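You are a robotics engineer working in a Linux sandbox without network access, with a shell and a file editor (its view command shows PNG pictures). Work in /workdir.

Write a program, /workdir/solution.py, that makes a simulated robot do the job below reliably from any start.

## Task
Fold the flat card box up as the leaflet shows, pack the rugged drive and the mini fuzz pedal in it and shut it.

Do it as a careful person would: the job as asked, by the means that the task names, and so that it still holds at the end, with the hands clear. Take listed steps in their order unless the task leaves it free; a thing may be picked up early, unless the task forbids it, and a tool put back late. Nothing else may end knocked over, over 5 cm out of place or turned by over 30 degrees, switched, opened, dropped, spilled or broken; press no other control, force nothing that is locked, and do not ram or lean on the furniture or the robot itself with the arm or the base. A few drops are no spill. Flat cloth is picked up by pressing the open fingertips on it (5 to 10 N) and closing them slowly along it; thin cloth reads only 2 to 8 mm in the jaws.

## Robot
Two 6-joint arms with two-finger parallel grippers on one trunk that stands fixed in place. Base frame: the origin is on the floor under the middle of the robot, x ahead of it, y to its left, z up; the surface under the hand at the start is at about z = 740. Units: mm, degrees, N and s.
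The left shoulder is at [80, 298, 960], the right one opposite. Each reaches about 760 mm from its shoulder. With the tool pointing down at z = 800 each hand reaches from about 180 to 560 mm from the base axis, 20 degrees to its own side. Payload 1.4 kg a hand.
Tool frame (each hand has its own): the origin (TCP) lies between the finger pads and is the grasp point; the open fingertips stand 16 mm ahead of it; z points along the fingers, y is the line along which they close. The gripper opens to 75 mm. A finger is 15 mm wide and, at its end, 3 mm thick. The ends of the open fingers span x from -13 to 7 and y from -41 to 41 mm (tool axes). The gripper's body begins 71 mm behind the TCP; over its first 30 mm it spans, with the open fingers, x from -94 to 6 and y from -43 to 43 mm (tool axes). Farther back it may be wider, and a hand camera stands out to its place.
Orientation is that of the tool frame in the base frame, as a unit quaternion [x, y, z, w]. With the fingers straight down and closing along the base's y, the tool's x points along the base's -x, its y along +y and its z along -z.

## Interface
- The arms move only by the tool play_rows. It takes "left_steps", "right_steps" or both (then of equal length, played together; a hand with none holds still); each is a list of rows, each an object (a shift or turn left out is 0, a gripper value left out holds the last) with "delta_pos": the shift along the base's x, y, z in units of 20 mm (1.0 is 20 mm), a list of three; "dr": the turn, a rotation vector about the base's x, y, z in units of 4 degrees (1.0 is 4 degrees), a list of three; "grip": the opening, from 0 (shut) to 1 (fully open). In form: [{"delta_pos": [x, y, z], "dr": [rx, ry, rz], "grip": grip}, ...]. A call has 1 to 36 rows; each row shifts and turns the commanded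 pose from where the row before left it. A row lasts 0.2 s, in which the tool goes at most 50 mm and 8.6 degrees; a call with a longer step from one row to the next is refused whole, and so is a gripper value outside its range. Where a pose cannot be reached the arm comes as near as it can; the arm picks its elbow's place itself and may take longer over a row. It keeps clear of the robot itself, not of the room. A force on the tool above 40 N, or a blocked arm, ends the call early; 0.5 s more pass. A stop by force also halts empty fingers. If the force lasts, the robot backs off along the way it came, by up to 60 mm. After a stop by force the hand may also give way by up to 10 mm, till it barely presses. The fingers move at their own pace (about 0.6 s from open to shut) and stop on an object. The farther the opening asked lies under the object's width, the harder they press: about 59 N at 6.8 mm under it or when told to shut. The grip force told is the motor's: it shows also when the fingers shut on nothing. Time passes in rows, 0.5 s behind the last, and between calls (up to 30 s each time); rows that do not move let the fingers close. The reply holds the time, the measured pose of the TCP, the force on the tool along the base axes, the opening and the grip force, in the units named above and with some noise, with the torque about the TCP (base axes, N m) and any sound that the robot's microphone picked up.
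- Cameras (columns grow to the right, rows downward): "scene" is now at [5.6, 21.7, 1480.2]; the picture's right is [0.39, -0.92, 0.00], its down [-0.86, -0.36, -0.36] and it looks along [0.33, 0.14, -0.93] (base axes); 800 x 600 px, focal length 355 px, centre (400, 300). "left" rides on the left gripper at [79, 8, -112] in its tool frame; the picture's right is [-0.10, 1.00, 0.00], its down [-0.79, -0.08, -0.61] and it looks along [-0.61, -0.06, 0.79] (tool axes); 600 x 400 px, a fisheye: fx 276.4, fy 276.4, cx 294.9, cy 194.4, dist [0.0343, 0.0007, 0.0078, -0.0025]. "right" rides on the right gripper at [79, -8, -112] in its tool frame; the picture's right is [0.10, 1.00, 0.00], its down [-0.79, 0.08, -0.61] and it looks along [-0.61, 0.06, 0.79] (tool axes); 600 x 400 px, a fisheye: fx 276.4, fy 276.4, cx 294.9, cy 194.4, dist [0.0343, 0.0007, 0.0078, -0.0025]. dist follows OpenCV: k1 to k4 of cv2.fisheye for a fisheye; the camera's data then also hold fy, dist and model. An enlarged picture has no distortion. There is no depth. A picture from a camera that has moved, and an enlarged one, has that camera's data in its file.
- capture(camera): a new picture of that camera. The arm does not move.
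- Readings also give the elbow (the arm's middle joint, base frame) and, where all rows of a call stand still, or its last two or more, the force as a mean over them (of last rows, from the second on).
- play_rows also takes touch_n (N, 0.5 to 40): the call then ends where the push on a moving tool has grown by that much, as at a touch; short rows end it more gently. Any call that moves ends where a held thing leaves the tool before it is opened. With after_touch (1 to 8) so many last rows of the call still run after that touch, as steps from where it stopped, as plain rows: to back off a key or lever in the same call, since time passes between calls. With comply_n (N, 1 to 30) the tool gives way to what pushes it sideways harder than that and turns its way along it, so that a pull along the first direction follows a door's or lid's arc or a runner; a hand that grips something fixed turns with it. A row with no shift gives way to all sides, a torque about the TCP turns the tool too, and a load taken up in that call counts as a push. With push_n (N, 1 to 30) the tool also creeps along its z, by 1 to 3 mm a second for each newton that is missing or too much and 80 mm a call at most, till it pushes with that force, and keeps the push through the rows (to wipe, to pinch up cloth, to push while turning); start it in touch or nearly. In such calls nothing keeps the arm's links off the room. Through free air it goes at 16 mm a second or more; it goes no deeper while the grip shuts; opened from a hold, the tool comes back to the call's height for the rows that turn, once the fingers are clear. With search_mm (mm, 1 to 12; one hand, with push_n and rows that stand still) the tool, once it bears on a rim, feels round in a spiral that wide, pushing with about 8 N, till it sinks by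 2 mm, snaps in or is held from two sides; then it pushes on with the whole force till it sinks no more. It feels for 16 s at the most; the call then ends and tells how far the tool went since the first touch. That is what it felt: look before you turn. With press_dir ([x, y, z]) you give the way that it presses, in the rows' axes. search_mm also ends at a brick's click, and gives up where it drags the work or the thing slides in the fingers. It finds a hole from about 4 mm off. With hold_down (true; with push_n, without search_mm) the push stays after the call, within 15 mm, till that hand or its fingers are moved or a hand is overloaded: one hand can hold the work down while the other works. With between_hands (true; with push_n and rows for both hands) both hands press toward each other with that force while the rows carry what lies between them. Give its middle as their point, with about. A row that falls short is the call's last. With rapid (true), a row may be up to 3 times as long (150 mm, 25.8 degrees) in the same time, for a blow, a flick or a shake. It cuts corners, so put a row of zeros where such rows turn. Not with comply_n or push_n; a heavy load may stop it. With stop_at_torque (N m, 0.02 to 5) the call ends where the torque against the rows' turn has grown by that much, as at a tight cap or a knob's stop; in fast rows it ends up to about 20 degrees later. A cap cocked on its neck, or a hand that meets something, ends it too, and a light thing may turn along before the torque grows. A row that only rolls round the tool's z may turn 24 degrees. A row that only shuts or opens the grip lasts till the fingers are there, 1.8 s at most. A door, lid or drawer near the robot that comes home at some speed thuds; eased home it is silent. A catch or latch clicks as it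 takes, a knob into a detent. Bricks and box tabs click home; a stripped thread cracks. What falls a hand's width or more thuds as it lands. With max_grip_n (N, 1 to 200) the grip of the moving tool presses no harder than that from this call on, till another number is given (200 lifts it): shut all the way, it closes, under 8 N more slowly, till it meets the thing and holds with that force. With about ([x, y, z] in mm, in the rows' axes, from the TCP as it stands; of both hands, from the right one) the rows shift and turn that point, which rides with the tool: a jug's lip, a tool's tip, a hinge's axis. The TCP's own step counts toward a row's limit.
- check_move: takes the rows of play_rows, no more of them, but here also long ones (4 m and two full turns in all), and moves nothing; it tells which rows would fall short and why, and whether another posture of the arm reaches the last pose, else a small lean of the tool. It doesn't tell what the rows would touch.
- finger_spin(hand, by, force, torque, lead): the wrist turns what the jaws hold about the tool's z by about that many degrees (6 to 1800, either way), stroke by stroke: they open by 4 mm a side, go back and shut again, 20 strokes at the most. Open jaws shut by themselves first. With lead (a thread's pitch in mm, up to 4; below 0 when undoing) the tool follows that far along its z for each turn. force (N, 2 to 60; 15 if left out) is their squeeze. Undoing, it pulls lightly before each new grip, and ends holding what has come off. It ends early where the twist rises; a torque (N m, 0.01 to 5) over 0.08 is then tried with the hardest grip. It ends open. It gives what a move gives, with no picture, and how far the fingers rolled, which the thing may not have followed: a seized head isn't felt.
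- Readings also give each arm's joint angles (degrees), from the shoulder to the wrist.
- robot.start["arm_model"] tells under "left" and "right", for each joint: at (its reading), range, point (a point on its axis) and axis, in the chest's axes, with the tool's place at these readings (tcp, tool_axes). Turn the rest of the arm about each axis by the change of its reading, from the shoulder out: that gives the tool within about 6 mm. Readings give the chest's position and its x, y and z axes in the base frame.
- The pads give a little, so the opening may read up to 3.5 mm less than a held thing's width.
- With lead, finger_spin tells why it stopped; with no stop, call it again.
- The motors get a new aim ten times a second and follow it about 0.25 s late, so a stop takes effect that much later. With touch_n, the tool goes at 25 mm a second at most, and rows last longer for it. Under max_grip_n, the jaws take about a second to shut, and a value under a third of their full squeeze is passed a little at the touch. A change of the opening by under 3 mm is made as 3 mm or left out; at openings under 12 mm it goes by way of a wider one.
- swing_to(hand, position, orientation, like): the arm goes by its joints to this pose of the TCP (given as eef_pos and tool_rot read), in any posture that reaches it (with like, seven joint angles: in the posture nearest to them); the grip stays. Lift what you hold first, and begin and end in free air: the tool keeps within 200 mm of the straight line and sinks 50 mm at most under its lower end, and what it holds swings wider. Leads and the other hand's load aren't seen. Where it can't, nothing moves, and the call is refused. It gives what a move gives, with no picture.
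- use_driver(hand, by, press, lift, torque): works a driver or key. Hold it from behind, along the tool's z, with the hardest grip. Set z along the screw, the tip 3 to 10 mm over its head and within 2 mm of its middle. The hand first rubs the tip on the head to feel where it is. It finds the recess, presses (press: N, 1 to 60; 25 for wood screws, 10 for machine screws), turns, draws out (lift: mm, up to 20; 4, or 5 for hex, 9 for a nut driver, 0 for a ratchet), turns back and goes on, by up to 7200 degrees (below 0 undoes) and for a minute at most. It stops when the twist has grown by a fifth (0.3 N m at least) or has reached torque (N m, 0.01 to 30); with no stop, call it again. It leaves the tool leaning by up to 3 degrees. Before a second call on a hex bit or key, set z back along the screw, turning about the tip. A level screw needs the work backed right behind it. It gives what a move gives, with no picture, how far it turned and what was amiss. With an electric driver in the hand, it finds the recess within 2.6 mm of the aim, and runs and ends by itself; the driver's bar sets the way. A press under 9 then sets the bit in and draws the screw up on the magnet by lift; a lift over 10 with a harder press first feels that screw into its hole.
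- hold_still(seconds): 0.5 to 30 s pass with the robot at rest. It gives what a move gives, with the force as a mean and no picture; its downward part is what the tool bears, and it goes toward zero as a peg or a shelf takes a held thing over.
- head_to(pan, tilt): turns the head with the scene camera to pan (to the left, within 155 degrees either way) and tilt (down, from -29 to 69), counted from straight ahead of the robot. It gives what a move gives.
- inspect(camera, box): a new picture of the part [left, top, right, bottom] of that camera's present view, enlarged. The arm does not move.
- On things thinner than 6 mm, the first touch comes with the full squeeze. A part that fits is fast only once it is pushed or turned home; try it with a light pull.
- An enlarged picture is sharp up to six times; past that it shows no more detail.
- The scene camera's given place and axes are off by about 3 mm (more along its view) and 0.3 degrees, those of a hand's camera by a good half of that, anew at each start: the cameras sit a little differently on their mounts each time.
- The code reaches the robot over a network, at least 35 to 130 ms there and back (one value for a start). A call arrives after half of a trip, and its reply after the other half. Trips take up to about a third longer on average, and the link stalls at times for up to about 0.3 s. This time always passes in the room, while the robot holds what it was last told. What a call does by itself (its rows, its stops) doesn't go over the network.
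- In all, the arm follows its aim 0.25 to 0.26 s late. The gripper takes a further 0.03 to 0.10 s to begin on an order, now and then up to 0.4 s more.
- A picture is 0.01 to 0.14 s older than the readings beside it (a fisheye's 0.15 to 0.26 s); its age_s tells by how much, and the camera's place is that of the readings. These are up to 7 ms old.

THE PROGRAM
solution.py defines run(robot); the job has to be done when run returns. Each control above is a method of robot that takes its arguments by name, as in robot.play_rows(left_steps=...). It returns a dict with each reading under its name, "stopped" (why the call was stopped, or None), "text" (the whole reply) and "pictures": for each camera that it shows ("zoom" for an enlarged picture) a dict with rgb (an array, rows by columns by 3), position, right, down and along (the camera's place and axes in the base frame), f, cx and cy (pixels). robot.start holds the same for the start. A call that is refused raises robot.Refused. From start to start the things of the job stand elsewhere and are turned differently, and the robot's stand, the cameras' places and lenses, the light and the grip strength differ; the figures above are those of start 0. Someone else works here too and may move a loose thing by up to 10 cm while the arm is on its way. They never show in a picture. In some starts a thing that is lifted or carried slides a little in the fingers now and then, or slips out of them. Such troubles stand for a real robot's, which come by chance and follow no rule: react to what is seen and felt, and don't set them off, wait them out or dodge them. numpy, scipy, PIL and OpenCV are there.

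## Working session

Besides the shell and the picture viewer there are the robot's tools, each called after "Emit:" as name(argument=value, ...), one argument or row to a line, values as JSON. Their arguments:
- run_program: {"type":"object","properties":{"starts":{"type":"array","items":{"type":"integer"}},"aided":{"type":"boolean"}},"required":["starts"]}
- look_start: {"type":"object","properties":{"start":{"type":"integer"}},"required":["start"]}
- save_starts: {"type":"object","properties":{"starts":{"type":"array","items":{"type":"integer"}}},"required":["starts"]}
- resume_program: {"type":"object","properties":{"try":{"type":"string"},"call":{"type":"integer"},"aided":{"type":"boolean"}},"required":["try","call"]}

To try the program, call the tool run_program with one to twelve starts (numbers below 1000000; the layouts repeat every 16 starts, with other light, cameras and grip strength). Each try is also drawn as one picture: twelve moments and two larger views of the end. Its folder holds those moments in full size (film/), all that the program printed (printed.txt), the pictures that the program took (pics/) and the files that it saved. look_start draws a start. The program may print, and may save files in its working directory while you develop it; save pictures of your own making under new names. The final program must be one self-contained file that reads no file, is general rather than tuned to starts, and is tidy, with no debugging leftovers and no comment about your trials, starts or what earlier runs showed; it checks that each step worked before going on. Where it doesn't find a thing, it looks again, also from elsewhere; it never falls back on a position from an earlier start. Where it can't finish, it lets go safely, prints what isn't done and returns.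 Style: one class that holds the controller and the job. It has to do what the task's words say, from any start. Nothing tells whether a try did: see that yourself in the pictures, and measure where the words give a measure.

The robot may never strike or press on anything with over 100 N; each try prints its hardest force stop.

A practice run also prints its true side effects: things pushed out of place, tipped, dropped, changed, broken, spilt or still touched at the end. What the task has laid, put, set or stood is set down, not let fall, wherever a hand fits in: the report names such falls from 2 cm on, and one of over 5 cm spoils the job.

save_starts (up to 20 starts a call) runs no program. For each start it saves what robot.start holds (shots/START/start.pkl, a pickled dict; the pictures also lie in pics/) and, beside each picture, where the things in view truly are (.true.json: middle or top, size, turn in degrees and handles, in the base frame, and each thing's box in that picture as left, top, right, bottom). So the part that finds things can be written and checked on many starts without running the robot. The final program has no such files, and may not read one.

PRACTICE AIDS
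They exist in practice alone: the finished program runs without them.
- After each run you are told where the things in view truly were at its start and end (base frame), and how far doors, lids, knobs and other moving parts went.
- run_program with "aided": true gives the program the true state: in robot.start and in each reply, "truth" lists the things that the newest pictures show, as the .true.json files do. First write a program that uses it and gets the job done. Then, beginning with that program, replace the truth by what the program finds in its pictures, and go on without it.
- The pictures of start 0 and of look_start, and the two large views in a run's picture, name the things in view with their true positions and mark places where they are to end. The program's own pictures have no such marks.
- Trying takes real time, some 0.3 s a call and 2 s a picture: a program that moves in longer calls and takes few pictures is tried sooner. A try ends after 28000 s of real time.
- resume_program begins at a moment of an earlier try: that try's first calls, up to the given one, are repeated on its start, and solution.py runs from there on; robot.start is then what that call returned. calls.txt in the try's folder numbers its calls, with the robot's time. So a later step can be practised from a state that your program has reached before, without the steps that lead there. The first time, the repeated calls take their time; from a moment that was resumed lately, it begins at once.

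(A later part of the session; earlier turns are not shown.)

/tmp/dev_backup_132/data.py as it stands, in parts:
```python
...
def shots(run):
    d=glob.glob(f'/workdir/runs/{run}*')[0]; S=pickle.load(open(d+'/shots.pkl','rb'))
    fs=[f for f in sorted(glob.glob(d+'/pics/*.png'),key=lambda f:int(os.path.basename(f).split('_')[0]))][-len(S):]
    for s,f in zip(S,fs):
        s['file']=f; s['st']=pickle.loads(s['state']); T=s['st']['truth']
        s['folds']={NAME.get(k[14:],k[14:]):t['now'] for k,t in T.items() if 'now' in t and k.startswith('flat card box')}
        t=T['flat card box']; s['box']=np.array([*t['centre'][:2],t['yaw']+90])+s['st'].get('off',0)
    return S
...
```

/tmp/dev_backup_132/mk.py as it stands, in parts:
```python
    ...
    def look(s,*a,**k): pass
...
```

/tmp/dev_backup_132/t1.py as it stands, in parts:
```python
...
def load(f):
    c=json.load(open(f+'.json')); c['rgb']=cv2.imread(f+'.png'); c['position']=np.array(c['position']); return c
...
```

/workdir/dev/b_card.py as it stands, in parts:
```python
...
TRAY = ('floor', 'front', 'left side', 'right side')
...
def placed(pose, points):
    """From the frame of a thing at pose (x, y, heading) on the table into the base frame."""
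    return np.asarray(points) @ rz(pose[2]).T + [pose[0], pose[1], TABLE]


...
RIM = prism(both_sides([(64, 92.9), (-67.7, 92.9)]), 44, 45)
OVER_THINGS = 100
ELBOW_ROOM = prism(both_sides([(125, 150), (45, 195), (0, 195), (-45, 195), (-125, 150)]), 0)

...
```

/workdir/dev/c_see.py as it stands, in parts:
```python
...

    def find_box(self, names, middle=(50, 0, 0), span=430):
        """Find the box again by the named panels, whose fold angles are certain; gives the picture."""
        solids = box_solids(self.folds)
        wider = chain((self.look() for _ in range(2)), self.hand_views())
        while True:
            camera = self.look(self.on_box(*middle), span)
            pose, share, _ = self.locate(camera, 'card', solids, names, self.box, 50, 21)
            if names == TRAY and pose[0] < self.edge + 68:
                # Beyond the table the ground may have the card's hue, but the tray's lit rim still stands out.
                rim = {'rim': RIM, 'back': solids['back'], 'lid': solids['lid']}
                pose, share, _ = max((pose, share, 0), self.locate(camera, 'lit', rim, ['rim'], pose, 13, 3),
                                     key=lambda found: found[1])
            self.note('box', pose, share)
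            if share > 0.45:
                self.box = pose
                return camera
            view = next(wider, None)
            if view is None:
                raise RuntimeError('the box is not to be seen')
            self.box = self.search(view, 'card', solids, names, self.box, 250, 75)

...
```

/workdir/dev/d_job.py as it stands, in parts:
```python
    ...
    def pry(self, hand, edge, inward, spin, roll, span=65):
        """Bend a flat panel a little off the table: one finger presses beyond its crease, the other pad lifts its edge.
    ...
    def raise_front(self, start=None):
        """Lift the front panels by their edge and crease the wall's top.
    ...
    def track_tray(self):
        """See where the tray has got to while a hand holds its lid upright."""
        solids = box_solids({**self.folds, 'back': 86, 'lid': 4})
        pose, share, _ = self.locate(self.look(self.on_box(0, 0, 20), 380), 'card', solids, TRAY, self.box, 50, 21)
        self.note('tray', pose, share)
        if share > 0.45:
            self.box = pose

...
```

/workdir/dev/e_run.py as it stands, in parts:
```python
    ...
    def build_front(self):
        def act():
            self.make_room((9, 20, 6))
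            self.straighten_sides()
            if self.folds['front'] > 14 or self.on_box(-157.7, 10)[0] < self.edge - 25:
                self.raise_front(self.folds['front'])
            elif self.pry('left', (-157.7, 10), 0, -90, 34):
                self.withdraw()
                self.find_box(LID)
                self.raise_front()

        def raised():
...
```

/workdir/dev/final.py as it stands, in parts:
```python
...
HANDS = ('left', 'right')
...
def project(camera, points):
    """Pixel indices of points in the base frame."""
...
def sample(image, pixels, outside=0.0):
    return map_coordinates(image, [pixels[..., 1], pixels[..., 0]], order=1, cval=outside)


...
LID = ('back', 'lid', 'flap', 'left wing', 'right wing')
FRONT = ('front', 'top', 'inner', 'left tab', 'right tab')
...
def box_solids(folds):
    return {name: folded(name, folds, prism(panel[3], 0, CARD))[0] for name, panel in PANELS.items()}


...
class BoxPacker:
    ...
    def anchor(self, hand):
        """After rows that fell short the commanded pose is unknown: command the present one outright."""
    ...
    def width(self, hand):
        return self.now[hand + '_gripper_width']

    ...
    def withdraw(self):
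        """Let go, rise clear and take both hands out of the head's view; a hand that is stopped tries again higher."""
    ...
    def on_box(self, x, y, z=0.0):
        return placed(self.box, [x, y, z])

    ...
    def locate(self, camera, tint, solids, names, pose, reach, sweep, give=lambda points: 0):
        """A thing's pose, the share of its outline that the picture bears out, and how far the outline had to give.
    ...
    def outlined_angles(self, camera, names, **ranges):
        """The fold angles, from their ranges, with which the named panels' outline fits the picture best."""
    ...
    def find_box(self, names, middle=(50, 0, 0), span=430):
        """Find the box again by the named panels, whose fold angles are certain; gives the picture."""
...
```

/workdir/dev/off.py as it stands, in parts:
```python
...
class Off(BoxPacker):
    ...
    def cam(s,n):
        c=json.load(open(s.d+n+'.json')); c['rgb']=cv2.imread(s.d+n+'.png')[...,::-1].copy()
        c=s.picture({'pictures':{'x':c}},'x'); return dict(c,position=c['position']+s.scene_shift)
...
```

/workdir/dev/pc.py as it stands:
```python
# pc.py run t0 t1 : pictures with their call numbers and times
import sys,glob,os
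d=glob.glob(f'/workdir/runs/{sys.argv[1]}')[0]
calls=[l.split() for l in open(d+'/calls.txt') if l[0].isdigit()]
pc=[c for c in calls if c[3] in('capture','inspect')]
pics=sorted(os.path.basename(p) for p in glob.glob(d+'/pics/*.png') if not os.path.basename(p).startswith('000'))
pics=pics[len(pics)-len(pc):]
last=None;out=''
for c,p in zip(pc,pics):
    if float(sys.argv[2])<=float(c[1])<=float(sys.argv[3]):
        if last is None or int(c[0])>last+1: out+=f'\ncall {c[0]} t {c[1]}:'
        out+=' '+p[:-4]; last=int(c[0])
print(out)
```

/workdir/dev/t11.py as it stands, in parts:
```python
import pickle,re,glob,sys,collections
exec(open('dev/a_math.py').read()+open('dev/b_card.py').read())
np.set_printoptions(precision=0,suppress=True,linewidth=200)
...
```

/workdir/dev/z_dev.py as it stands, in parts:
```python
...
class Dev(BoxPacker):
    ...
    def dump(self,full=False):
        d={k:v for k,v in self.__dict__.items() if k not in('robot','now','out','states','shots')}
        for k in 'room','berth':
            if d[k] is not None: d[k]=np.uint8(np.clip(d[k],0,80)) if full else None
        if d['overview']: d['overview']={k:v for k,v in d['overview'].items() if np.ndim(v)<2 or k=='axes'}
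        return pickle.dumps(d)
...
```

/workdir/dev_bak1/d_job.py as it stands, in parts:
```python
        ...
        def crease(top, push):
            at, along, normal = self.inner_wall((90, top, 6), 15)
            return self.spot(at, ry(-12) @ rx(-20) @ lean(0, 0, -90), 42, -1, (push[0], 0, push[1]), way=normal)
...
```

```bash
cd /workdir && awk '$1>=325 && $1<=545 {d=$2-l; l=$2; if($4=="play_rows") printf "%s:%.1f ", $1, d; else if ($4=="hold_still") printf "%s:H ",$1; else printf "| "}' runs/143_start1037/calls.txt; echo; echo; awk '$1>=355 && $1<=408 {d=$2-l; l=$2; if($4=="play_rows") printf "%s:%.1f ", $1, d; else if ($4=="hold_still") printf "%s:H ",$1; else printf "| "}' runs/144_start1037/calls.txt; echo; python3 dev/pc.py 143_start1037 0 330 | cut -c1-150 | grep -E "left|right" | tr '\n' ' '; echo;  python3 dev/pc.py 144_start1037 0 330 | cut -c1-150 | grep -E "left|right" | tr '\n' ' '
cat > /tmp/t3.py <<'EOF'
exec(open('/workdir/dev/off.py').read())
b=Off('143_start1037'); b.box=np.array([398.,60,0]); print(b.scene_shift)
b.folds.update({'left side':89,'right side':89,**{h+e:92 for h in HANDS for e in(' front ear',' back ear')}})
for n in 363,375,396,416,437,455,483,510,532,558,583,608,633,657:
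    c=b.cam(f'{n}_zoom'); b.box,sh,_=b.locate(c,'card',box_solids(b.folds),LID,b.box,50,21)
    print(n,b.box,round(sh,2),b.outlined_angles(c,FRONT,front=range(0,91,5)),b.outlined_angles(c,FRONT,front=(0,) if n<550 else (51,),top=(0,5,10),inner=range(0,60,4)))
EOF
echo; python3 /tmp/t3.py
```

```text
| | 327:3.5 328:1.6 329:1.1 330:1.4 331:1.8 332:1.5 333:6.6 334:3.0 335:1.4 336:3.4 | | | | | | | | 345:4.8 346:1.6 347:1.2 348:1.3 349:1.0 350:0.9 351:2.2 352:1.4 | 354:3.4 355:1.8 356:3.9 | | | | | | | | | 366:3.7 367:1.6 368:1.2 369:1.1 370:1.4 371:1.7 372:1.2 373:1.5 374:6.6 375:2.9 376:1.5 377:3.4 | | | | | | | 385:4.8 386:1.7 387:0.8 | | 390:1.4 391:0.9 392:2.4 393:1.6 | 395:3.4 396:1.8 397:3.9 | | | | | | | | 406:3.8 407:1.5 408:1.2 409:1.3 410:1.8 411:1.6 412:5.1 413:3.0 414:2.9 415:1.4 416:3.5 | | | | | | | | 425:4.3 | | 428:1.7 429:0.8 | 431:1.3 432:1.0 433:1.0 434:0.9 435:1.0 436:0.9 437:0.9 | 439:0.7 | 441:3.6 442:2.1 443:4.0 | | | | | | | | | | 454:3.0 455:H | 457:2.4 | | 460:3.8 461:1.5 462:1.2 463:1.2 464:1.3 465:1.8 466:1.5 467:6.6 468:3.0 469:1.3 470:3.4 | | | | | | | 478:4.5 | 480:2.0 481:0.9 482:1.5 483:1.0 484:0.9 485:1.0 486:2.3 487:1.6 | 489:3.3 490:1.8 491:4.2 | | | | | | | | 500:4.3 501:1.8 502:2.0 503:3.6 504:1.9 505:1.8 506:2.0 507:0.7 508:1.6 509:1.5 510:1.6 511:1.6 512:1.5 513:1.2 514:1.5 515:1.6 516:3.6 517:2.7 518:3.6 | | | | | | | | | 528:4.5 529:1.9 530:1.8 531:3.5 532:1.8 533:1.7 534:2.0 535:1.3 536:1.6 537:1.6 538:1.1 539:1.8 540:1.5 541:3.6 542:3.0 543:3.5 | | 

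355:603.0 356:1.5 | 358:1.4 359:1.3 | 361:1.8 | 363:1.4 | 365:1.2 | 367:1.6 | 369:6.9 | 371:3.1 | 373:1.4 374:3.3 | 376:4.4 377:1.8 378:1.7 379:3.4 380:2.2 381:2.2 382:1.5 383:1.4 384:1.6 385:2.4 386:1.6 387:1.6 388:1.6 389:1.2 | 391:2.0 | 393:1.6 | 395:1.6 | 397:1.6 | 399:4.7 | 401:2.4 | 403:1.4 404:0.9 405:3.5 406:2.9 407:3.6 | 
call 12 t 12.6: 013_left call 15 t 17.2: 016_left call 18 t 22.0: 020_left call 21 t 26.5: 024_left call 26 t 35.9: 030_right call 29 t 40.5: 034_right call 32 t 45.3: 037_right call 35 t 49.9: 041_right call 93 t 129.1: 109_left call 96 t 133.7: 113_left call 99 t 139.2: 116_left call 102 t 143.4: 120_left call 105 t 146.9: 123_left call 108 t 152.1: 127_left call 113 t 161.0: 133_right call 116 t 165.5: 136_right call 119 t 171.1: 140_right call 122 t 175.2: 143_right call 125 t 178.8: 146_right call 128 t 184.2: 150_right 
call 12 t 11.7: 013_left call 15 t 16.3: 016_left call 18 t 21.1: 020_left call 21 t 25.6: 024_left call 26 t 35.0: 030_right call 29 t 39.6: 034_right call 32 t 44.4: 037_right call 35 t 49.1: 041_right call 88 t 122.9: 104_left call 91 t 127.5: 107_left call 94 t 133.0: 111_left call 97 t 137.2: 114_left call 100 t 140.7: 118_left call 103 t 145.9: 121_left call 108 t 154.7: 127_right call 111 t 159.5: 131_right call 114 t 165.0: 134_right call 117 t 169.2: 138_right call 120 t 172.9: 141_right call 123 t 178.3: 145_right 
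[ 0.   0.  -2.9]
363 [406.3  73.    3.9] 0.92 {'front': 0} {'front': 0, 'top': 0, 'inner': 0}
375 [416.   65.7   2.4] 0.8 {'front': 0} {'front': 0, 'top': 0, 'inner': 4}
396 [404.2  67.8   2.2] 0.99 {'front': 0} {'front': 0, 'top': 0, 'inner': 4}
416 [417.6  58.7   0.2] 0.77 {'front': 5} {'front': 0, 'top': 0, 'inner': 8}
437 [402.4  66.2   0.7] 0.98 {'front': 5} {'front': 0, 'top': 5, 'inner': 8}
455 [417.8  59.7  -0. ] 0.78 {'front': 10} {'front': 0, 'top': 5, 'inner': 16}
483 [401.6  67.6   0.5] 0.99 {'front': 15} {'front': 0, 'top': 5, 'inner': 20}
510 [417.6  60.3   0.2] 0.95 {'front': 15} {'front': 0, 'top': 10, 'inner': 20}
532 [403.   66.7   0.5] 0.99 {'front': 20} {'front': 0, 'top': 5, 'inner': 28}
558 [403.2  66.9   0.4] 0.99 {'front': 55} {'front': 51, 'top': 5, 'inner': 4}
583 [402.8  66.7   0.4] 0.99 {'front': 55} {'front': 51, 'top': 0, 'inner': 12}
608 [402.9  67.4   0.4] 0.98 {'front': 60} {'front': 51, 'top': 0, 'inner': 16}
633 [402.6  67.3   0.3] 0.99 {'front': 60} {'front': 51, 'top': 0, 'inner': 16}
657 [402.2  66.9   0.3] 0.98 {'front': 60} {'front': 51, 'top': 10, 'inner': 28}
```

```bash
cd /workdir && cat > /tmp/t4.py <<'EOF'
# collect tray pictures with truth from the dev runs
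exec(open('/workdir/dev/off.py').read())
import pickle
out=[]
for d in sorted(glob.glob('/workdir/runs/1[23][0-9]_start*')):
    if not os.path.exists(d+'/shots.pkl'): continue
    try: S=pickle.load(open(d+'/shots.pkl','rb'))
    except Exception: continue
    pics=sorted(p for p in glob.glob(d+'/pics/*.png') if '/000_' not in p)
    if len(pics)!=len(S): continue
    for s,p in zip(S,pics):
        t=s['truth']
        if s['cam']!='zoom' or 'flat card box' not in t: continue
        st=pickle.loads(s['state'])
        if st['folds']['inner']<90: continue
        c=json.load(open(p[:-4]+'.json'))
        if not 1100<c['f']<1550: continue
        b=t['flat card box']
        out.append(dict(p=p,true=np.array([*b['centre'][:2],b['yaw']+90]),box=st['box'],folds=st['folds'],shift=st['scene_shift'],edge=st['edge'],f=c['f'],lid=t.get('flat card box lid',{}).get('now'),back=t.get('flat card box back wall',{}).get('now')))
pickle.dump(out,open('/workdir/dev/trays.pkl','wb')); print(len(out),len({o['p'].split('/')[3] for o in out}))
EOF
python3 /tmp/t4.py
cat > dev/e6.py <<'EOF'

WATCH={'follow':((-60,30,40),220),'crease_top':((-60,30,40),220)}
def adopt(d):
    for h in HANDS:
        d.anchor(h); d.opening[h]=d.width(h)
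    d.look()
def experiment(d):
    adopt(d)
    d.find_box(LID); d.folds['front']=20
    global TRIES
    TRIES=2
    d.job('build_back')
EOF
NODRY=1 python3 dev/mk.py dev/e6.py 144_start1037 a10
```

```text
254 29
resume call 326
```

Emit:
resume_program(
  try="143_start1037",
  call=499,
  aided=true,
)

```text
start 1037: the program ran to its end; ended at 900 s after 70 calls; force stops 0; side effects: none; picture: runs/145_start1037/film.png
truly, at the start (base frame, mm): flat card box middle [332.0, 72.0, 741.0], turned -71.0 degrees; rugged drive middle [481.0, -154.0, 749.0], turned -56.0 degrees; flat card box inside top [333.0, 72.0, 743.0], turned -71.0 degrees; mini fuzz pedal middle [343.0, -172.0, 756.0], turned 107.0 degrees; dust brush middle [500.0, -255.0, 776.0], turned -90.0 degrees; duster middle [386.0, -344.0, 756.0], its own corners [[372.0, -228.0, 742.0], [313.0, -317.0, 741.0], [302.0, -437.0, 741.0], [453.0, -351.0, 741.0]], 29% lying open; swab tube middle [500.0, -315.0, 780.0], turned -90.0 degrees; flat card box left side middle [296.0, 179.0, 741.0], turned to 0.0 degrees (shut 90.0, open 0.0); flat card box front wall middle [248.0, 43.0, 741.0], turned to -0.0 degrees (shut 90.0, open 0.0); flat card box back wall middle [415.0, 100.0, 741.0], turned to -0.0 degrees (shut 90.0, open 0.0); flat card box left front ear middle [210.0, 150.0, 741.0], turned to -0.0 degrees (shut 90.0, open 0.0); flat card box left back ear middle [379.0, 207.0, 741.0], turned to 0.0 degrees (shut 90.0, open 0.0); flat card box wall top middle [225.0, 35.0, 741.0], turned to -0.0 degrees (shut 90.0, open 0.0); flat card box inner wall middle [202.0, 27.0, 741.0], turned to -0.0 degrees (shut 90.0, open 0.0); flat card box right front ear middle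 [283.0, -64.0, 741.0], turned to 0.0 degrees (shut 90.0, open 0.0); head cleaner bottle middle [495.0, -435.0, 780.0], turned -90.0 degrees
truly, at the end (base frame, mm): flat card box middle [397.0, 66.0, 741.0], turned -90.0 degrees; rugged drive middle [481.0, -154.0, 749.0], turned -56.0 degrees; flat card box inside top [399.0, 66.0, 743.0], turned -90.0 degrees; mini fuzz pedal middle [343.0, -172.0, 756.0], turned 107.0 degrees; cleaner bottle cap middle [241.0, -420.0, 748.0], turned 90.0 degrees; folded teal t-shirt middle [365.0, 457.0, 771.0], turned -89.0 degrees; duster middle [386.0, -344.0, 756.0], its own corners [[372.0, -228.0, 742.0], [313.0, -317.0, 741.0], [302.0, -437.0, 741.0], [453.0, -351.0, 741.0]], 29% lying open; folded teal t-shirt middle [373.0, 462.0, 750.0], turned -91.0 degrees; head cleaner bottle middle [495.0, -435.0, 780.0], turned -90.0 degrees; swab tube middle [500.0, -315.0, 780.0], turned -90.0 degrees; flat card box left front ear middle [331.0, 131.0, 764.0], turned to 84.9 degrees (shut 90.0, open 0.0); flat card box left side middle [397.0, 158.0, 763.0], turned to 87.5 degrees (shut 90.0, open 0.0); dust brush middle [500.0, -255.0, 776.0], turned -90.0 degrees; caddy middle [364.0, -600.0, 766.0], turned -90.0 degrees; flat card box inner wall middle [295.0, 66.0, 799.0], turned to 34.9 degrees (shut 90.0, open 0.0); flat card box wall top middle [299.0, 66.0, 776.0], turned to 4.3 degrees (shut 90.0, open 0.0)
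truly, parts that move: flat card box left side turns from 90 (shut) to 0 (open) degrees: 0 at the start, -0.1 to 154.7 on the way, 87.5 at the end; flat card box front wall turns from 90 (shut) to 0 (open) degrees: -0 at the start, -0.6 to 90.4 on the way, 46.9 at the end; flat card box back wall turns from 90 (shut) to 0 (open) degrees: -0 at the start, -1 to 0.2 on the way, 0 at the end; flat card box left front ear turns from 90 (shut) to 0 (open) degrees: -0 at the start, -59.5 to 147.4 on the way, 84.9 at the end; flat card box left back ear turns from 90 (shut) to 0 (open) degrees: 0 at the start, -59.4 to 164.4 on the way, 94.9 at the end; flat card box wall top turns from 90 (shut) to 0 (open) degrees: -0 at the start, -0 to 15.7 on the way, 4.3 at the end; flat card box inner wall turns from 90 (shut) to 0 (open) degrees: -0 at the start, -0 to 65.8 on the way, 34.9 at the end; flat card box right front ear turns from 90 (shut) to 0 (open) degrees: 0 at the start, -68.9 to 154.4 on the way, 89.4 at the end
folding the front wall up: the top does not bend
folding the front wall up: the top does not bend
EXC
```

```bash
cd /workdir && cp dev/final_143.py solution.py; grep -v -E " (item|flute) |MARK|mv (park|rise|travel|hold_floor|let_go)|crease_top r" runs/145_start1037/log.txt | cut -c1-190 | head -90
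```

```text
330 box [403.1  66.6   0.5] 1.0
330 TRY folding the front wall up
332 box [403.1  66.5   0.5] 1.0
338 box [402.7  66.6   0.5] 0.7
344   mv raise_front l [-133.    53.2   53.6] err [-0.3  3.2 -1.1] F [1.6 1.  3.1] w 70.0
345   mv raise_front l [-127.6   50.4   25.8] err [-1.1  0.4 -1.5] F [-1.5 -0.8  4.4] w 70.0
346   mv raise_front l [-98.5  46.4  43. ] err [13.7 -3.6  4.3] F [-3.4 -1.4 -5. ] w 70.3
347   mv follow l [-91.   47.   52.9] err [13.  -3.   3.4] F [ 1.4 -7.4 -3.4] w 70.0
348 SNAP  F=11 I=49 lb=95 lf=84 ls=90 rb=98 rf=89 rs=90 T=10 box=[398, 66, 741],0,t0
349   mv follow l [-87.6  48.5  65. ] err [ 3.8 -1.5  1.1] F [ 1.9 -7.5 -2.6] w 58.8
350 SNAP  F=19 I=51 T=12
351   mv follow l [-75.6  49.   70.7] err [-0.  -1.   0.3] F [ 1.9 -6.3 -1.3] w 49.3
352 SNAP  F=28 I=60 T=15
353   mv follow l [-51.4  48.5  75.6] err [ 3.8 -1.5  3.7] F [-9.8  2.5  1.4] w 41.3
354 SNAP  F=49 I=66 lf=86 ls=89 T=16
355   mv follow l [-24.1  48.3  77.2] err [10.3 -1.7  5.8] F [-9.6  3.1  2.2] w 40.9
356 SNAP  F=76 I=58 lf=88 ls=88 T=13
357   mv crease_top l [-4.5 47.2 84.2] err [30.3 -2.8 12.7] F [-8.4  2.6  2.2] w 40.9
358 SNAP  F=90 I=48 lf=90 rf=90 T=10
358 crease 0 7 38.1 33.6
358 TROUBLE [('act', 1711), ('raise_front', 1268), ('crease_top', 1293)] RuntimeError('the top does not bend')
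359 SNAP trouble 
365 box [402.8  66.4   0.4] 1.0
365 CHECK folding the front wall up False ls=88/91 rs=90/89 lf=85/84 rf=90/90 lb=95/95 rb=98/98 F=90/55 T=5/0 I=35/0 box [402.8  66.4   0.4] err [4.8 0.4 0.4] t0
365 TRY folding the front wall up
367 box [402.9  66.5   0.4] 1.0
373 box [402.9  66.9   0.3] 0.7
379   mv raise_front l [-108.4   51.   100.8] err [1.6 1.  0.3] F [1.9 1.3 4.6] w 52.8
380   mv raise_front l [-100.6   49.6   77. ] err [ 0.1 -0.4  2.9] F [-1.2 -1.6  4.6] w 52.8
381   mv raise_front l [-65.9  46.7  88.7] err [15.1 -3.3  9.9] F [-7.9  4.1  1.7] w 49.7
382   mv follow l [-58.5  44.7  81.9] err [17.1 -5.3 11.5] F [-2.1 -0.5  5.8] w 49.7
383 SNAP  F=62 I=39 lf=87 rf=89 T=6 box=[397, 66, 741],0,t0
384   mv follow l [-41.3  45.   79.5] err [13.8 -5.   7.6] F [-7.9  1.4  0. ] w 40.9
385 SNAP  F=78 lf=88 T=7 box=[398, 66, 741],0,t0
386   mv follow l [-25.4  45.6  75.8] err [ 9.  -4.4  4.5] F [-8.7  2.5  0.7] w 40.9
387 SNAP  F=90 I=40 lf=90 rf=90
388   mv crease_top l [ 1.  43.  86.9] err [35.8 -7.  15.4] F [-7.7  3.2  0.1] w 40.9
389 SNAP  F=47 I=35 lf=85 rf=89 T=4
389 crease 0 7 43.7 36.1
389 TROUBLE [('act', 1711), ('raise_front', 1268), ('crease_top', 1293)] RuntimeError('the top does not bend')
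390 SNAP trouble 
396 box [402.2  66.3   0.4] 1.0
396 CHECK folding the front wall up False ls=88/89 rs=90/89 lf=85/86 rf=89/89 lb=95/95 rb=98/96 F=47/55 T=4/0 I=35/0 box [402.2  66.3   0.4] err [5.2 0.3 0.4] t0
396 EXC [('experiment', 1954), ('job', 1916), ('build_front', 1725), ('attempt', 1900), ('attempt', 1620)] RuntimeError('folding the front wall up did not work')
```

```bash
cd /workdir && cat > /tmp/t5.py <<'EOF'
import glob,re,pickle,os,numpy as np
num=lambda s:[float(x) for x in re.findall(r'-?\d+\.?\d*',s)]
for d in sorted(glob.glob('/workdir/runs/1[234][0-9]_start*')):
    if not os.path.exists(d+'/log.txt') or int(d.split('/')[-1][:3])<126: continue
    L=open(d+'/log.txt').read().split('\n'); S=None
    on=False; cur=[]; box=None; tilts=[]
    for l in L:
        if 'TRY' in l and 'righting' not in l and 'room' not in l: on='front wall up' in l
        if not on: continue
        if ' tilt ' in l: tilts.append(num(l)[1:3])
        if 'mv pry' in l: cur.append(num(l))
        if re.match(r'\d+ box ',l):
            b=np.array(num(l)[1:4])
            if cur:
                S=S or pickle.load(open(d+'/shots.pkl','rb'))
                t=[s for s in S if s['n']==int(num(l)[0])][0]['truth']
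                g=lambda k:t.get('flat card box '+k,{}).get('now',np.nan)
                c0,c1,c2=cur[-4],cur[-3],cur[-2]
                print(d.split('/')[-1].replace('start',''),f"bx{box[0]:.0f} n{len(tilts)} t{tilts[-1]} z{c0[3]} far {c0[1]+c0[-1]/2:.0f} {c1[1]+c1[-1]/2:.0f} {c2[1]+c2[-1]/2*.83:.0f} near {c0[1]-c0[-1]/2:.0f} {c1[1]-c1[-1]/2:.0f} w {c1[-1]} {c2[-1]} dx {b[0]-box[0]:.0f} T {g('wall top'):.0f} I {g('inner wall'):.0f}")
                cur=[]; tilts=[]
            box=b
EOF
python3 /tmp/t5.py
```

```text
126_40 bx387 n4 t[8.0, 1.8] z-1.5 far -93 -103 -109 near -166 -160 w 57.6 30.9 dx 0 T nan I nan
126_40 bx388 n4 t[8.0, 1.8] z-1.7 far -93 -102 -111 near -167 -161 w 58.8 42.3 dx 4 T nan I nan
126_41 bx401 n1 t[4.0, 2.4] z0.8 far -98 -108 -112 near -172 -164 w 55.8 42.9 dx 6 T nan I nan
126_43 bx393 n1 t[4.0, 3.3] z0.8 far -96 -110 -107 near -169 -166 w 55.4 30.4 dx -2 T nan I nan
126_43 bx392 n1 t[4.0, 3.0] z0.0 far -96 -109 -112 near -171 -166 w 56.7 42.9 dx 7 T nan I nan
128_38 bx393 n4 t[8.0, 1.8] z-1.2 far -95 -107 -111 near -169 -164 w 56.8 29.2 dx 9 T nan I -1
128_38 bx403 n1 t[4.0, 2.1] z-1.2 far -97 -106 -112 near -171 -164 w 57.2 42.2 dx 3 T nan I 5
128_45 bx398 n1 t[4.0, 2.1] z-0.2 far -98 -107 -113 near -171 -163 w 56.8 43.5 dx 5 T nan I nan
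128_46 bx392 n1 t[4.0, 3.1] z0.2 far -95 -108 -111 near -169 -165 w 56.2 42.8 dx 5 T nan I nan
128_47 bx401 n2 t[2.0, 2.6] z-1.6 far -95 -108 -115 near -168 -164 w 55.9 42.5 dx 5 T 6 I 5
128_48 bx394 n1 t[4.0, 3.3] z1.1 far -94 -107 -105 near -168 -163 w 55.6 29.4 dx -1 T nan I nan
128_48 bx394 n1 t[4.0, 3.1] z1.2 far -95 -108 -110 near -170 -164 w 55.9 29.7 dx 2 T nan I nan
128_48 bx396 n1 t[4.0, 3.2] z1.3 far -96 -109 -110 near -170 -165 w 56.2 42.9 dx 8 T nan I nan
128_49 bx404 n2 t[2.0, 2.7] z-0.6 far -97 -110 -116 near -170 -166 w 56.1 42.9 dx 12 T 8 I 3
128_50 bx406 n1 t[4.0, 3.1] z0.4 far -97 -109 -113 near -170 -165 w 56.4 43.0 dx 2 T 6 I 6
135_56 bx383 n4 t[7.9, 2.0] z-0.6 far -91 -102 -108 near -165 -158 w 56.0 42.6 dx 4 T nan I 2
135_56 bx386 n4 t[8.0, 1.7] z-1.1 far -92 -102 -109 near -167 -159 w 57.3 41.9 dx 2 T nan I 6
135_57 bx403 n1 t[4.0, 3.1] z1.2 far -99 -112 -108 near -172 -167 w 55.5 30.0 dx -0 T nan I nan
135_57 bx403 n1 t[4.0, 2.9] z1.0 far -98 -110 -112 near -172 -166 w 55.9 42.9 dx 3 T nan I nan
135_59 bx394 n2 t[3.0, 2.1] z-0.5 far -94 -103 -109 near -168 -159 w 56.2 41.8 dx 8 T nan I nan
135_61 bx392 n4 t[7.5, 1.9] z-0.3 far -97 -110 -114 near -170 -166 w 55.7 42.8 dx 8 T nan I nan
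135_62 bx394 n1 t[4.0, 3.3] z0.8 far -95 -109 -106 near -169 -165 w 55.7 30.4 dx -2 T nan I nan
135_62 bx393 n1 t[4.0, 3.1] z0.9 far -95 -109 -113 near -169 -164 w 55.3 43.2 dx 8 T nan I nan
135_63 bx400 n1 t[4.0, 3.4] z-2.0 far -97 -104 -113 near -170 -165 w 60.5 42.9 dx 8 T 11 I 1
135_66 bx407 n1 t[4.0, 3.3] z1.1 far -95 -109 -106 near -169 -164 w 55.4 30.4 dx -2 T 1 I -0
135_66 bx406 n1 t[4.0, 3.2] z1.0 far -97 -110 -112 near -171 -166 w 55.8 42.4 dx 4 T 3 I 10
140_59 bx394 n1 t[4.0, 3.3] z-0.2 far -95 -109 -111 near -168 -165 w 55.9 42.5 dx 8 T nan I nan
140_70 bx395 n4 t[8.0, 1.6] z-0.7 far -96 -107 -112 near -170 -164 w 57.4 37.4 dx 15 T 4 I 7
140_72 bx387 n4 t[8.0, 1.8] z-0.9 far -93 -104 -110 near -168 -161 w 57.5 30.9 dx 2 T nan I -0
140_72 bx388 n4 t[8.0, 1.8] z-0.8 far -91 -102 -107 near -166 -160 w 57.5 42.8 dx 3 T nan I 4
144_1037 bx396 n3 t[6.3, 2.1] z0.3 far -94 -106 -113 near -168 -163 w 56.7 42.7 dx 6 T nan I nan
```

```bash
cd /workdir && cat dev/ed.py && python3 - <<'EOF'
def sub(p,old,new):
    s=open(p).read(); assert s.count(old)==1,(p,old,s.count(old)); open(p,'w').write(s.replace(old,new))
sub('dev/c_see.py',"""            pose, share, _ = self.locate(camera, 'card', solids, names, self.box, 50, 21)
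            if names == TRAY and pose[0] < self.edge + 68:
                # Beyond the table the ground may have the card's hue, but the tray's lit rim still stands out.
                rim = {'rim': RIM, 'back': solids['back'], 'lid': solids['lid']}
                pose, share, _ = max((pose, share, 0), self.locate(camera, 'lit', rim, ['rim'], pose, 13, 3),
                                     key=lambda found: found[1])
""","""            pose, share = self.locate_box(camera, solids, names)
""")
sub('dev/c_see.py',"""    def find_box(self, names,""",'''    def locate_box(self, camera, solids, names):
        """The box's pose and the share of its outline that the picture bears out.

        Beyond the table the ground may have the card's hue; there the tray is placed by its cross lines and lit rim."""
        def lines_seen(pose):
            near, far = (sample(light, project(camera, placed(pose, CROSS_LINES + [x, 0, 0])), np.nan) for x in (-1.5, 1.5))
            return abs(np.nansum(np.tanh((far - near) / 0.15), 1)).sum()
        pose, share, _ = self.locate(camera, 'card', solids, names, self.box, 50, 21)
        if names != TRAY or min(pose[0], self.box[0]) > self.edge + 90:
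            return pose, share
        light = cv2.GaussianBlur(np.log(camera['light'] + 10), (0, 0), 0.7 * camera['scale'])
        lined = max((np.r_[placed(pose, [x, 0, 0])[:2], pose[2] + swing]
                     for x in np.arange(-120, 30, 1.5) for swing in range(-3, 4)), key=lines_seen)
        if share > 0.45 and abs(lined - pose).max() < 5:
            return pose, share
        rim = {'rim': RIM, 'back': solids['back'], 'lid': solids['lid']}
        return self.locate(camera, 'lit', rim, ['rim'], lined, 5, 0)[:2]

    def find_box(self, names,''')
sub('dev/b_card.py',"OVER_THINGS = 100\n","""# Lines across the tray: the foot and both upper edges of its front wall, and the feet and tops of its back ears.
CROSS_LINES = np.array([np.linspace((x, s * y, z), (x, s * 88, z), 20) for s in (1, -1)
                        for x, y, z in ((-68, 0, 1), (-67.7, 0, 45), (-59.5, 0, 46), (60.5, 42, 5), (64, 58, 43.5))])
OVER_THINGS = 100
""")
sub('dev/d_job.py',"pose, share, _ = self.locate(self.look(self.on_box(0, 0, 20), 380), 'card', solids, TRAY, self.box, 50, 21)","pose, share = self.locate_box(self.look(self.on_box(0, 0, 20), 380), solids, TRAY)")
sub('dev/e_run.py',"""            elif self.pry('left', (-157.7, 10), 0, -90, 34):
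                self.withdraw()
                self.find_box(LID)
                self.raise_front()
""","""                return
            before, held = self.box, self.pry('left', (-157.7, 10), 0, -90, 34)
            self.withdraw()
            self.find_box(LID)
            # A pad that shoved the blank along has lifted its edge too; more prying would kink the wrong crease.
            if held or self.box[0] > before[0] + 6:
                self.raise_front()
""")
EOF
cat > /tmp/t6.py <<'EOF'
exec(open('/workdir/dev/off.py').read())
import pickle,time
F={'front':89,'top':85,'inner':95,'left side':89,'right side':89,'back':47,'lid':3,'flap':52,'left wing':98,'right wing':98,**{h+e:92 for h in HANDS for e in(' front ear',' back ear')}}
for run,names in (('143_start1050',['566_zoom','588_zoom','590_zoom','601_zoom','616_zoom','626_zoom']),('143_start1066',['573_zoom','594_zoom','602_zoom','604_zoom'])):
    b=Off(run); b.edge=330; b.folds.update(F)
    for k,n in enumerate(names):
        c=b.cam(n); solids=box_solids({**b.folds,**({'back':86,'lid':4,'flap':0} if k==0 else {})}); o=[]
        for x in (400,360):
            b.box=np.array([x,72.,0]); t=time.time(); p,s=b.locate_box(c,solids,TRAY); o.append(f'{p} {s:.2f}')
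        print(run[-4:],n,*o,round(time.time()-t,2))
T=pickle.load(open('/workdir/dev/trays.pkl','rb')); bad=0;n=0
for o in T:
    b.d=os.path.dirname(o['p'])+'/'; b.scene_shift=o['shift']; c=b.cam(os.path.basename(o['p'])[:-4]); b.box=o['box']; solids=box_solids(o['folds'])
    b.edge=0; p0,s0=b.locate_box(c,solids,TRAY)
    b.edge=400; p,s=b.locate_box(c,solids,TRAY); n+=1
    if abs(p-p0).max()>0 or s<=.45:
        print(o['p'][14:],'edge',o['edge'],'true',o['true'],'card',p0-o['true'],round(s0,2),'new',p-o['true'],round(s,2),'lid',o['lid'])
print(n)
EOF
python3 /tmp/t6.py | cut -c1-200 | head -60
```

```text
def sub(f,*pairs):
    p=f'/workdir/dev/{f}.py'; s=open(p).read()
    for a,b in zip(pairs[::2],pairs[1::2]):
        assert s.count(a)==1,(f,s.count(a),a)
        s=s.replace(a,b)
    open(p,'w').write(s)
def method(f,name,new):
    import re
    p=f'/workdir/dev/{f}.py'; s=open(p).read()
    a=s.index(f'    def {name}(self'); m=re.search(r'\n    (def |# ----)',s[a+5:]); b=a+5+m.start()+1 if m else len(s)
    open(p,'w').write(s[:a]+(new.strip('\n')+'\n'+('\n' if m else '') if new else '')+s[b:])
1050 566_zoom [388.6  69.8   3.3] 0.73 [388.6  69.8   3.3] 0.73 0.29
1050 588_zoom [387.7  70.6   2.5] 0.74 [387.7  70.6   2.5] 0.74 0.28
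1050 590_zoom [387.6  70.5   2.5] 0.72 [387.6  70.5   2.5] 0.72 0.29
1050 601_zoom [438.3  74.2  -4.1] 0.32 [310.6  77.7  -3.1] 0.29 0.31
1050 616_zoom [446.5  70.2  -6.6] 0.32 [318.7  79.8  -5.6] 0.23 0.3
1050 626_zoom [324.6  81.5  -8. ] 0.29 [324.6  81.5  -8. ] 0.29 0.28
1066 573_zoom [391.9  68.2   2.7] 0.71 [391.9  68.2   2.7] 0.71 0.28
1066 594_zoom [390.   70.3   1.7] 0.75 [390.   70.3   1.7] 0.75 0.28
1066 602_zoom [332.7  73.3   2.1] 0.50 [332.7  73.3   2.1] 0.50 0.29
1066 604_zoom [332.4  73.4   1.8] 0.65 [332.4  73.4   1.8] 0.65 0.28
126_start40/pics/613_zoom.png edge 192.0 true [366.  98.   5.] card [ 2.5 -7.5 -0.6] 0.72 new [ 2.4 -6.9 -0.4] 0.91 lid None
126_start40/pics/640_zoom.png edge 192.0 true [374. 100.   1.] card [ 2.  -7.2 -0.8] 0.77 new [ 2.  -6.9 -0.6] 0.88 lid None
126_start41/pics/541_zoom.png edge 192.0 true [388.  75.   1.] card [3.7 0.  0. ] 0.73 new [3.9 0.5 0.2] 0.79 lid None
126_start41/pics/564_zoom.png edge 192.0 true [388.  75.   1.] card [ 3.6  0.  -0. ] 0.74 new [3.8 0.5 0.2] 0.8 lid None
126_start42/pics/571_zoom.png edge 339.0 true [390.  79.   3.] card [ 5.6 -0.1  0.7] 0.37 new [ 3.1 -0.7  0.5] 0.75 lid None
126_start42/pics/573_zoom.png edge 339.0 true [390.  79.   3.] card [ 3.9 -0.2  0.6] 0.39 new [ 3.3 -0.7  0.5] 0.74 lid None
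126_start42/pics/575_zoom.png edge 339.0 true [390.  79.   3.] card [ 6.4 -0.1  0.8] 0.39 new [ 3.2 -0.7  0.5] 0.74 lid None
126_start44/pics/452_zoom.png edge 285.0 true [375.  67.   5.] card [-0.2  1.9 -0.2] 0.66 new [-0.1  2.9  0. ] 0.76 lid None
126_start44/pics/479_zoom.png edge 285.0 true [392.  71.   0.] card [0.3 1.9 0.1] 0.71 new [0.6 2.5 0.4] 0.74 lid None
128_start45/pics/480_zoom.png edge 192.0 true [382.  51.  13.] card [2.6 5.6 0.5] 0.68 new [2.7 4.7 0.3] 0.73 lid None
128_start45/pics/495_zoom.png edge 192.0 true [385.  68.   0.] card [2.4 5.3 0.2] 0.53 new [ 3.2  4.4 -0.2] 0.4 lid 2.3
128_start45/pics/502_zoom.png edge 192.0 true [385.  68.   0.] card [ 2.7  4.  -0.5] 0.69 new [ 2.8  4.5 -0.2] 0.73 lid None
128_start46/pics/507_zoom.png edge 189.0 true [390.  71.   0.] card [0.9 1.2 0.3] 0.72 new [0.9 1.7 0.6] 0.81 lid None
128_start46/pics/515_zoom.png edge 189.0 true [390.  71.   0.] card [0.9 1.3 0.3] 0.73 new [1.  1.7 0.6] 0.86 lid None
128_start47/pics/523_zoom.png edge 234.0 true [380.  68.   2.] card [-1.3  0.5 -0.7] 0.71 new [-0.9  1.1 -0.4] 0.71 lid None
128_start47/pics/549_zoom.png edge 234.0 true [395.  80.   1.] card [-1.9  0.5 -0. ] 0.72 new [-1.4  1.1  0.2] 0.72 lid None
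128_start51/pics/538_zoom.png edge 282.0 true [352.  90.   2.] card [-0.8  3.6 -0.9] 0.6 new [-15.8   3.4  -0.7] 0.65 lid None
128_start58/pics/484_zoom.png edge 336.0 true [400.  76.   1.] card [ 0.4 -2.5 -0.5] 0.28 new [-0.1 -1.8 -0.2] 0.7 lid None
128_start58/pics/485_zoom.png edge 336.0 true [400.  76.   1.] card [ 0.4 -2.5 -0.5] 0.28 new [-0.1 -1.7 -0.3] 0.69 lid None
128_start58/pics/560_zoom.png edge 336.0 true [393.  73.   3.] card [ 1.7 -2.5 -0.2] 0.22 new [ 0.6 -2.1  0. ] 0.81 lid None
128_start58/pics/659_zoom.png edge 336.0 true [393.  84.   6.] card [ 8.9 -0.4  1.4] 0.21 new [-0.1 -1.5 -0.3] 0.76 lid 93.2
135_start106/pics/487_zoom.png edge 339.0 true [400.  74.   1.] card [ 3.2 -0.4 -0.3] 0.68 new [ 3.6  0.  -0.1] 0.73 lid None
135_start106/pics/488_zoom.png edge 339.0 true [400.  74.   1.] card [ 3.2 -0.5 -0.4] 0.66 new [ 3.6  0.  -0.1] 0.74 lid None
135_start106/pics/541_zoom.png edge 339.0 true [389.  71.   3.] card [4.7 1.  1. ] 0.25 new [3.4 0.1 0.4] 0.73 lid 9.9
135_start106/pics/562_zoom.png edge 339.0 true [387.  74.   2.] card [6.  1.  0.8] 0.26 new [ 3.6 -0.   0.3] 0.74 lid None
135_start106/pics/665_zoom.png edge 339.0 true [393.  79.   5.] card [ 4.1 -0.1 -0.8] 0.29 new [ 3.7 -4.3 -0. ] 0.65 lid 91.4
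135_start56/pics/614_zoom.png edge 195.0 true [347.  87.   4.] card [4.3 1.2 0.3] 0.73 new [4.2 1.3 0.3] 0.88 lid None
135_start57/pics/488_zoom.png edge 186.0 true [366.  66.   2.] card [-2.5  4.7 -0.9] 0.72 new [-2.5  5.3 -0.6] 0.79 lid None
135_start57/pics/517_zoom.png edge 186.0 true [391.  70.   1.] card [-2.4  4.2 -0.4] 0.71 new [-2.3  4.7 -0.1] 0.79 lid None
135_start60/pics/501_zoom.png edge 282.0 true [366.  70.   3.] card [-2.9 -1.  -0.1] 0.68 new [-2.2 -0.5  0.1] 0.8 lid None
135_start60/pics/528_zoom.png edge 282.0 true [396.  75.   0.] card [-2.7 -1.8  0.4] 0.72 new [-2.  -1.1  0.6] 0.81 lid None
135_start63/pics/555_zoom.png edge 237.0 true [375.  74.   3.] card [ 0.5 -2.4 -0.5] 0.68 new [ 0.5 -1.7 -0.3] 0.71 lid None
135_start63/pics/581_zoom.png edge 237.0 true [392.  77.   1.] card [ 1.2 -3.  -0.5] 0.72 new [ 1.2 -2.4 -0.3] 0.72 lid None
135_start66/pics/557_zoom.png edge 234.0 true [364.  73.   5.] card [-1.1 -1.8 -0. ] 0.81 new [-0.3 -2.3 -0. ] 0.74 lid None
135_start90/pics/478_zoom.png edge 333.0 true [398.  71.   1.] card [-2.4  2.  -1. ] 0.44 new [-1.9  2.7 -0.5] 0.74 lid None
135_start90/pics/479_zoom.png edge 333.0 true [398.  71.   1.] card [-2.6  2.  -1.1] 0.49 new [-1.9  2.7 -0.5] 0.75 lid None
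135_start90/pics/530_zoom.png edge 333.0 true [389.  72.   2.] card [ 2.9  2.  -0.2] 0.28 new [-1.8  2.6  0.1] 0.75 lid 7.6
135_start90/pics/550_zoom.png edge 333.0 true [387.  71.   2.] card [0.8 3.5 0.2] 0.25 new [-1.1  2.7 -0.2] 0.77 lid None
254
```

```bash
cd /workdir && cat > /tmp/t7.py <<'EOF'
exec(open('/workdir/dev/off.py').read())
import pickle
b=Off('143_start1050')
T=pickle.load(open('/workdir/dev/trays.pkl','rb')); P=[]; tiles=[]; seen=set()
sh=np.arange(-10,10.1,1)
for o in T:
    b.d=os.path.dirname(o['p'])+'/'; b.scene_shift=o['shift']; c=b.cam(os.path.basename(o['p'])[:-4]); b.box=o['box']; solids=box_solids(o['folds'])
    b.edge=0; p0,s0=b.locate_box(c,solids,TRAY); o['card']=p0,s0
    if s0<.55 or o['folds']['lid']>60: continue
    light = cv2.GaussianBlur(np.log(c['light'] + 10), (0, 0), 0.7 * c['scale'])
    r=[]
    for d in sh:
        near,far=(sample(light, project(c, placed(p0, CROSS_LINES + [x+d, 0, 0])), np.nan) for x in (-1.5, 1.5))
        r.append(np.nanmean(np.tanh((far-near)/.15),1))
    P.append((o['folds']['back']>40,r))
    if o['folds']['back']>40 and b.d not in seen:
        seen.add(b.d); g=np.stack(np.meshgrid(np.arange(110,-110,-1.),np.arange(110,-110,-1.),45.,indexing='ij'),-1)[:,:,0]
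        tiles.append(cv2.remap(c['rgb'][...,::-1].copy(),np.float32(project(c,placed(p0,g))),None,cv2.INTER_LINEAR))
pickle.dump(T,open('/workdir/dev/trays.pkl','wb'))
print('      ',''.join(f'{int(s):4d}' for s in sh))
for up in 0,1:
    A=np.array([r for u,r in P if u==up]); print(len(A))
    for k in range(5): print(k,'mean',''.join(f'{int(100*v):4d}' for v in A[:,:,[k,k+5]].mean((0,2))))
tiles=tiles[:16]; cv2.imwrite('/workdir/pics/m.png',np.vstack([np.hstack(tiles[:8]),np.hstack(tiles[8:])]))
EOF
python3 /tmp/t7.py
```

```text
        -10  -9  -8  -7  -6  -5  -4  -3  -2  -1   0   1   2   3   4   5   6   7   8   9  10
101
0 mean  -12 -20 -29 -40 -51 -61 -65 -63 -73 -91 -95 -89  -6  71  65  47  31  22  21  24  25
1 mean   23  25  23  23  26  24  11  24  87  99  99  98  84  53  32   8   0   8   6  -1  -9
2 mean   98  99  99  92  64  39  17   0   6   8   1  -8   0  18  16   8   2   4  12  19  22
3 mean  -47 -46 -47 -51 -58 -65 -69 -70 -65 -54 -31  -2  24  42  48  44  37  32  30  30  31
4 mean   37  42  50  66  82  86  82  77  74  70  58  36  16  10  11  13  15  16  15  13   9
136
0 mean  -18 -25 -32 -39 -49 -59 -66 -68 -80 -96 -98 -92  -2  74  67  48  32  23  23  27  27
1 mean   25  27  25  25  29  28  14  28  90  99  99  98  83  49  27   4 -20 -47 -62 -67 -50
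2 mean   99  99  99  92  61  35  13 -11 -38 -59 -66 -61 -11  38  41  35  30  28  29  30  28
3 mean  -30 -30 -32 -37 -45 -53 -58 -60 -61 -57 -43 -21   3  24  37  41  42  40  38  36  34
4 mean   31  35  40  50  57  51  27  -1 -12  -2  13  25  30  28  24  26  29  31  29  25  19
```

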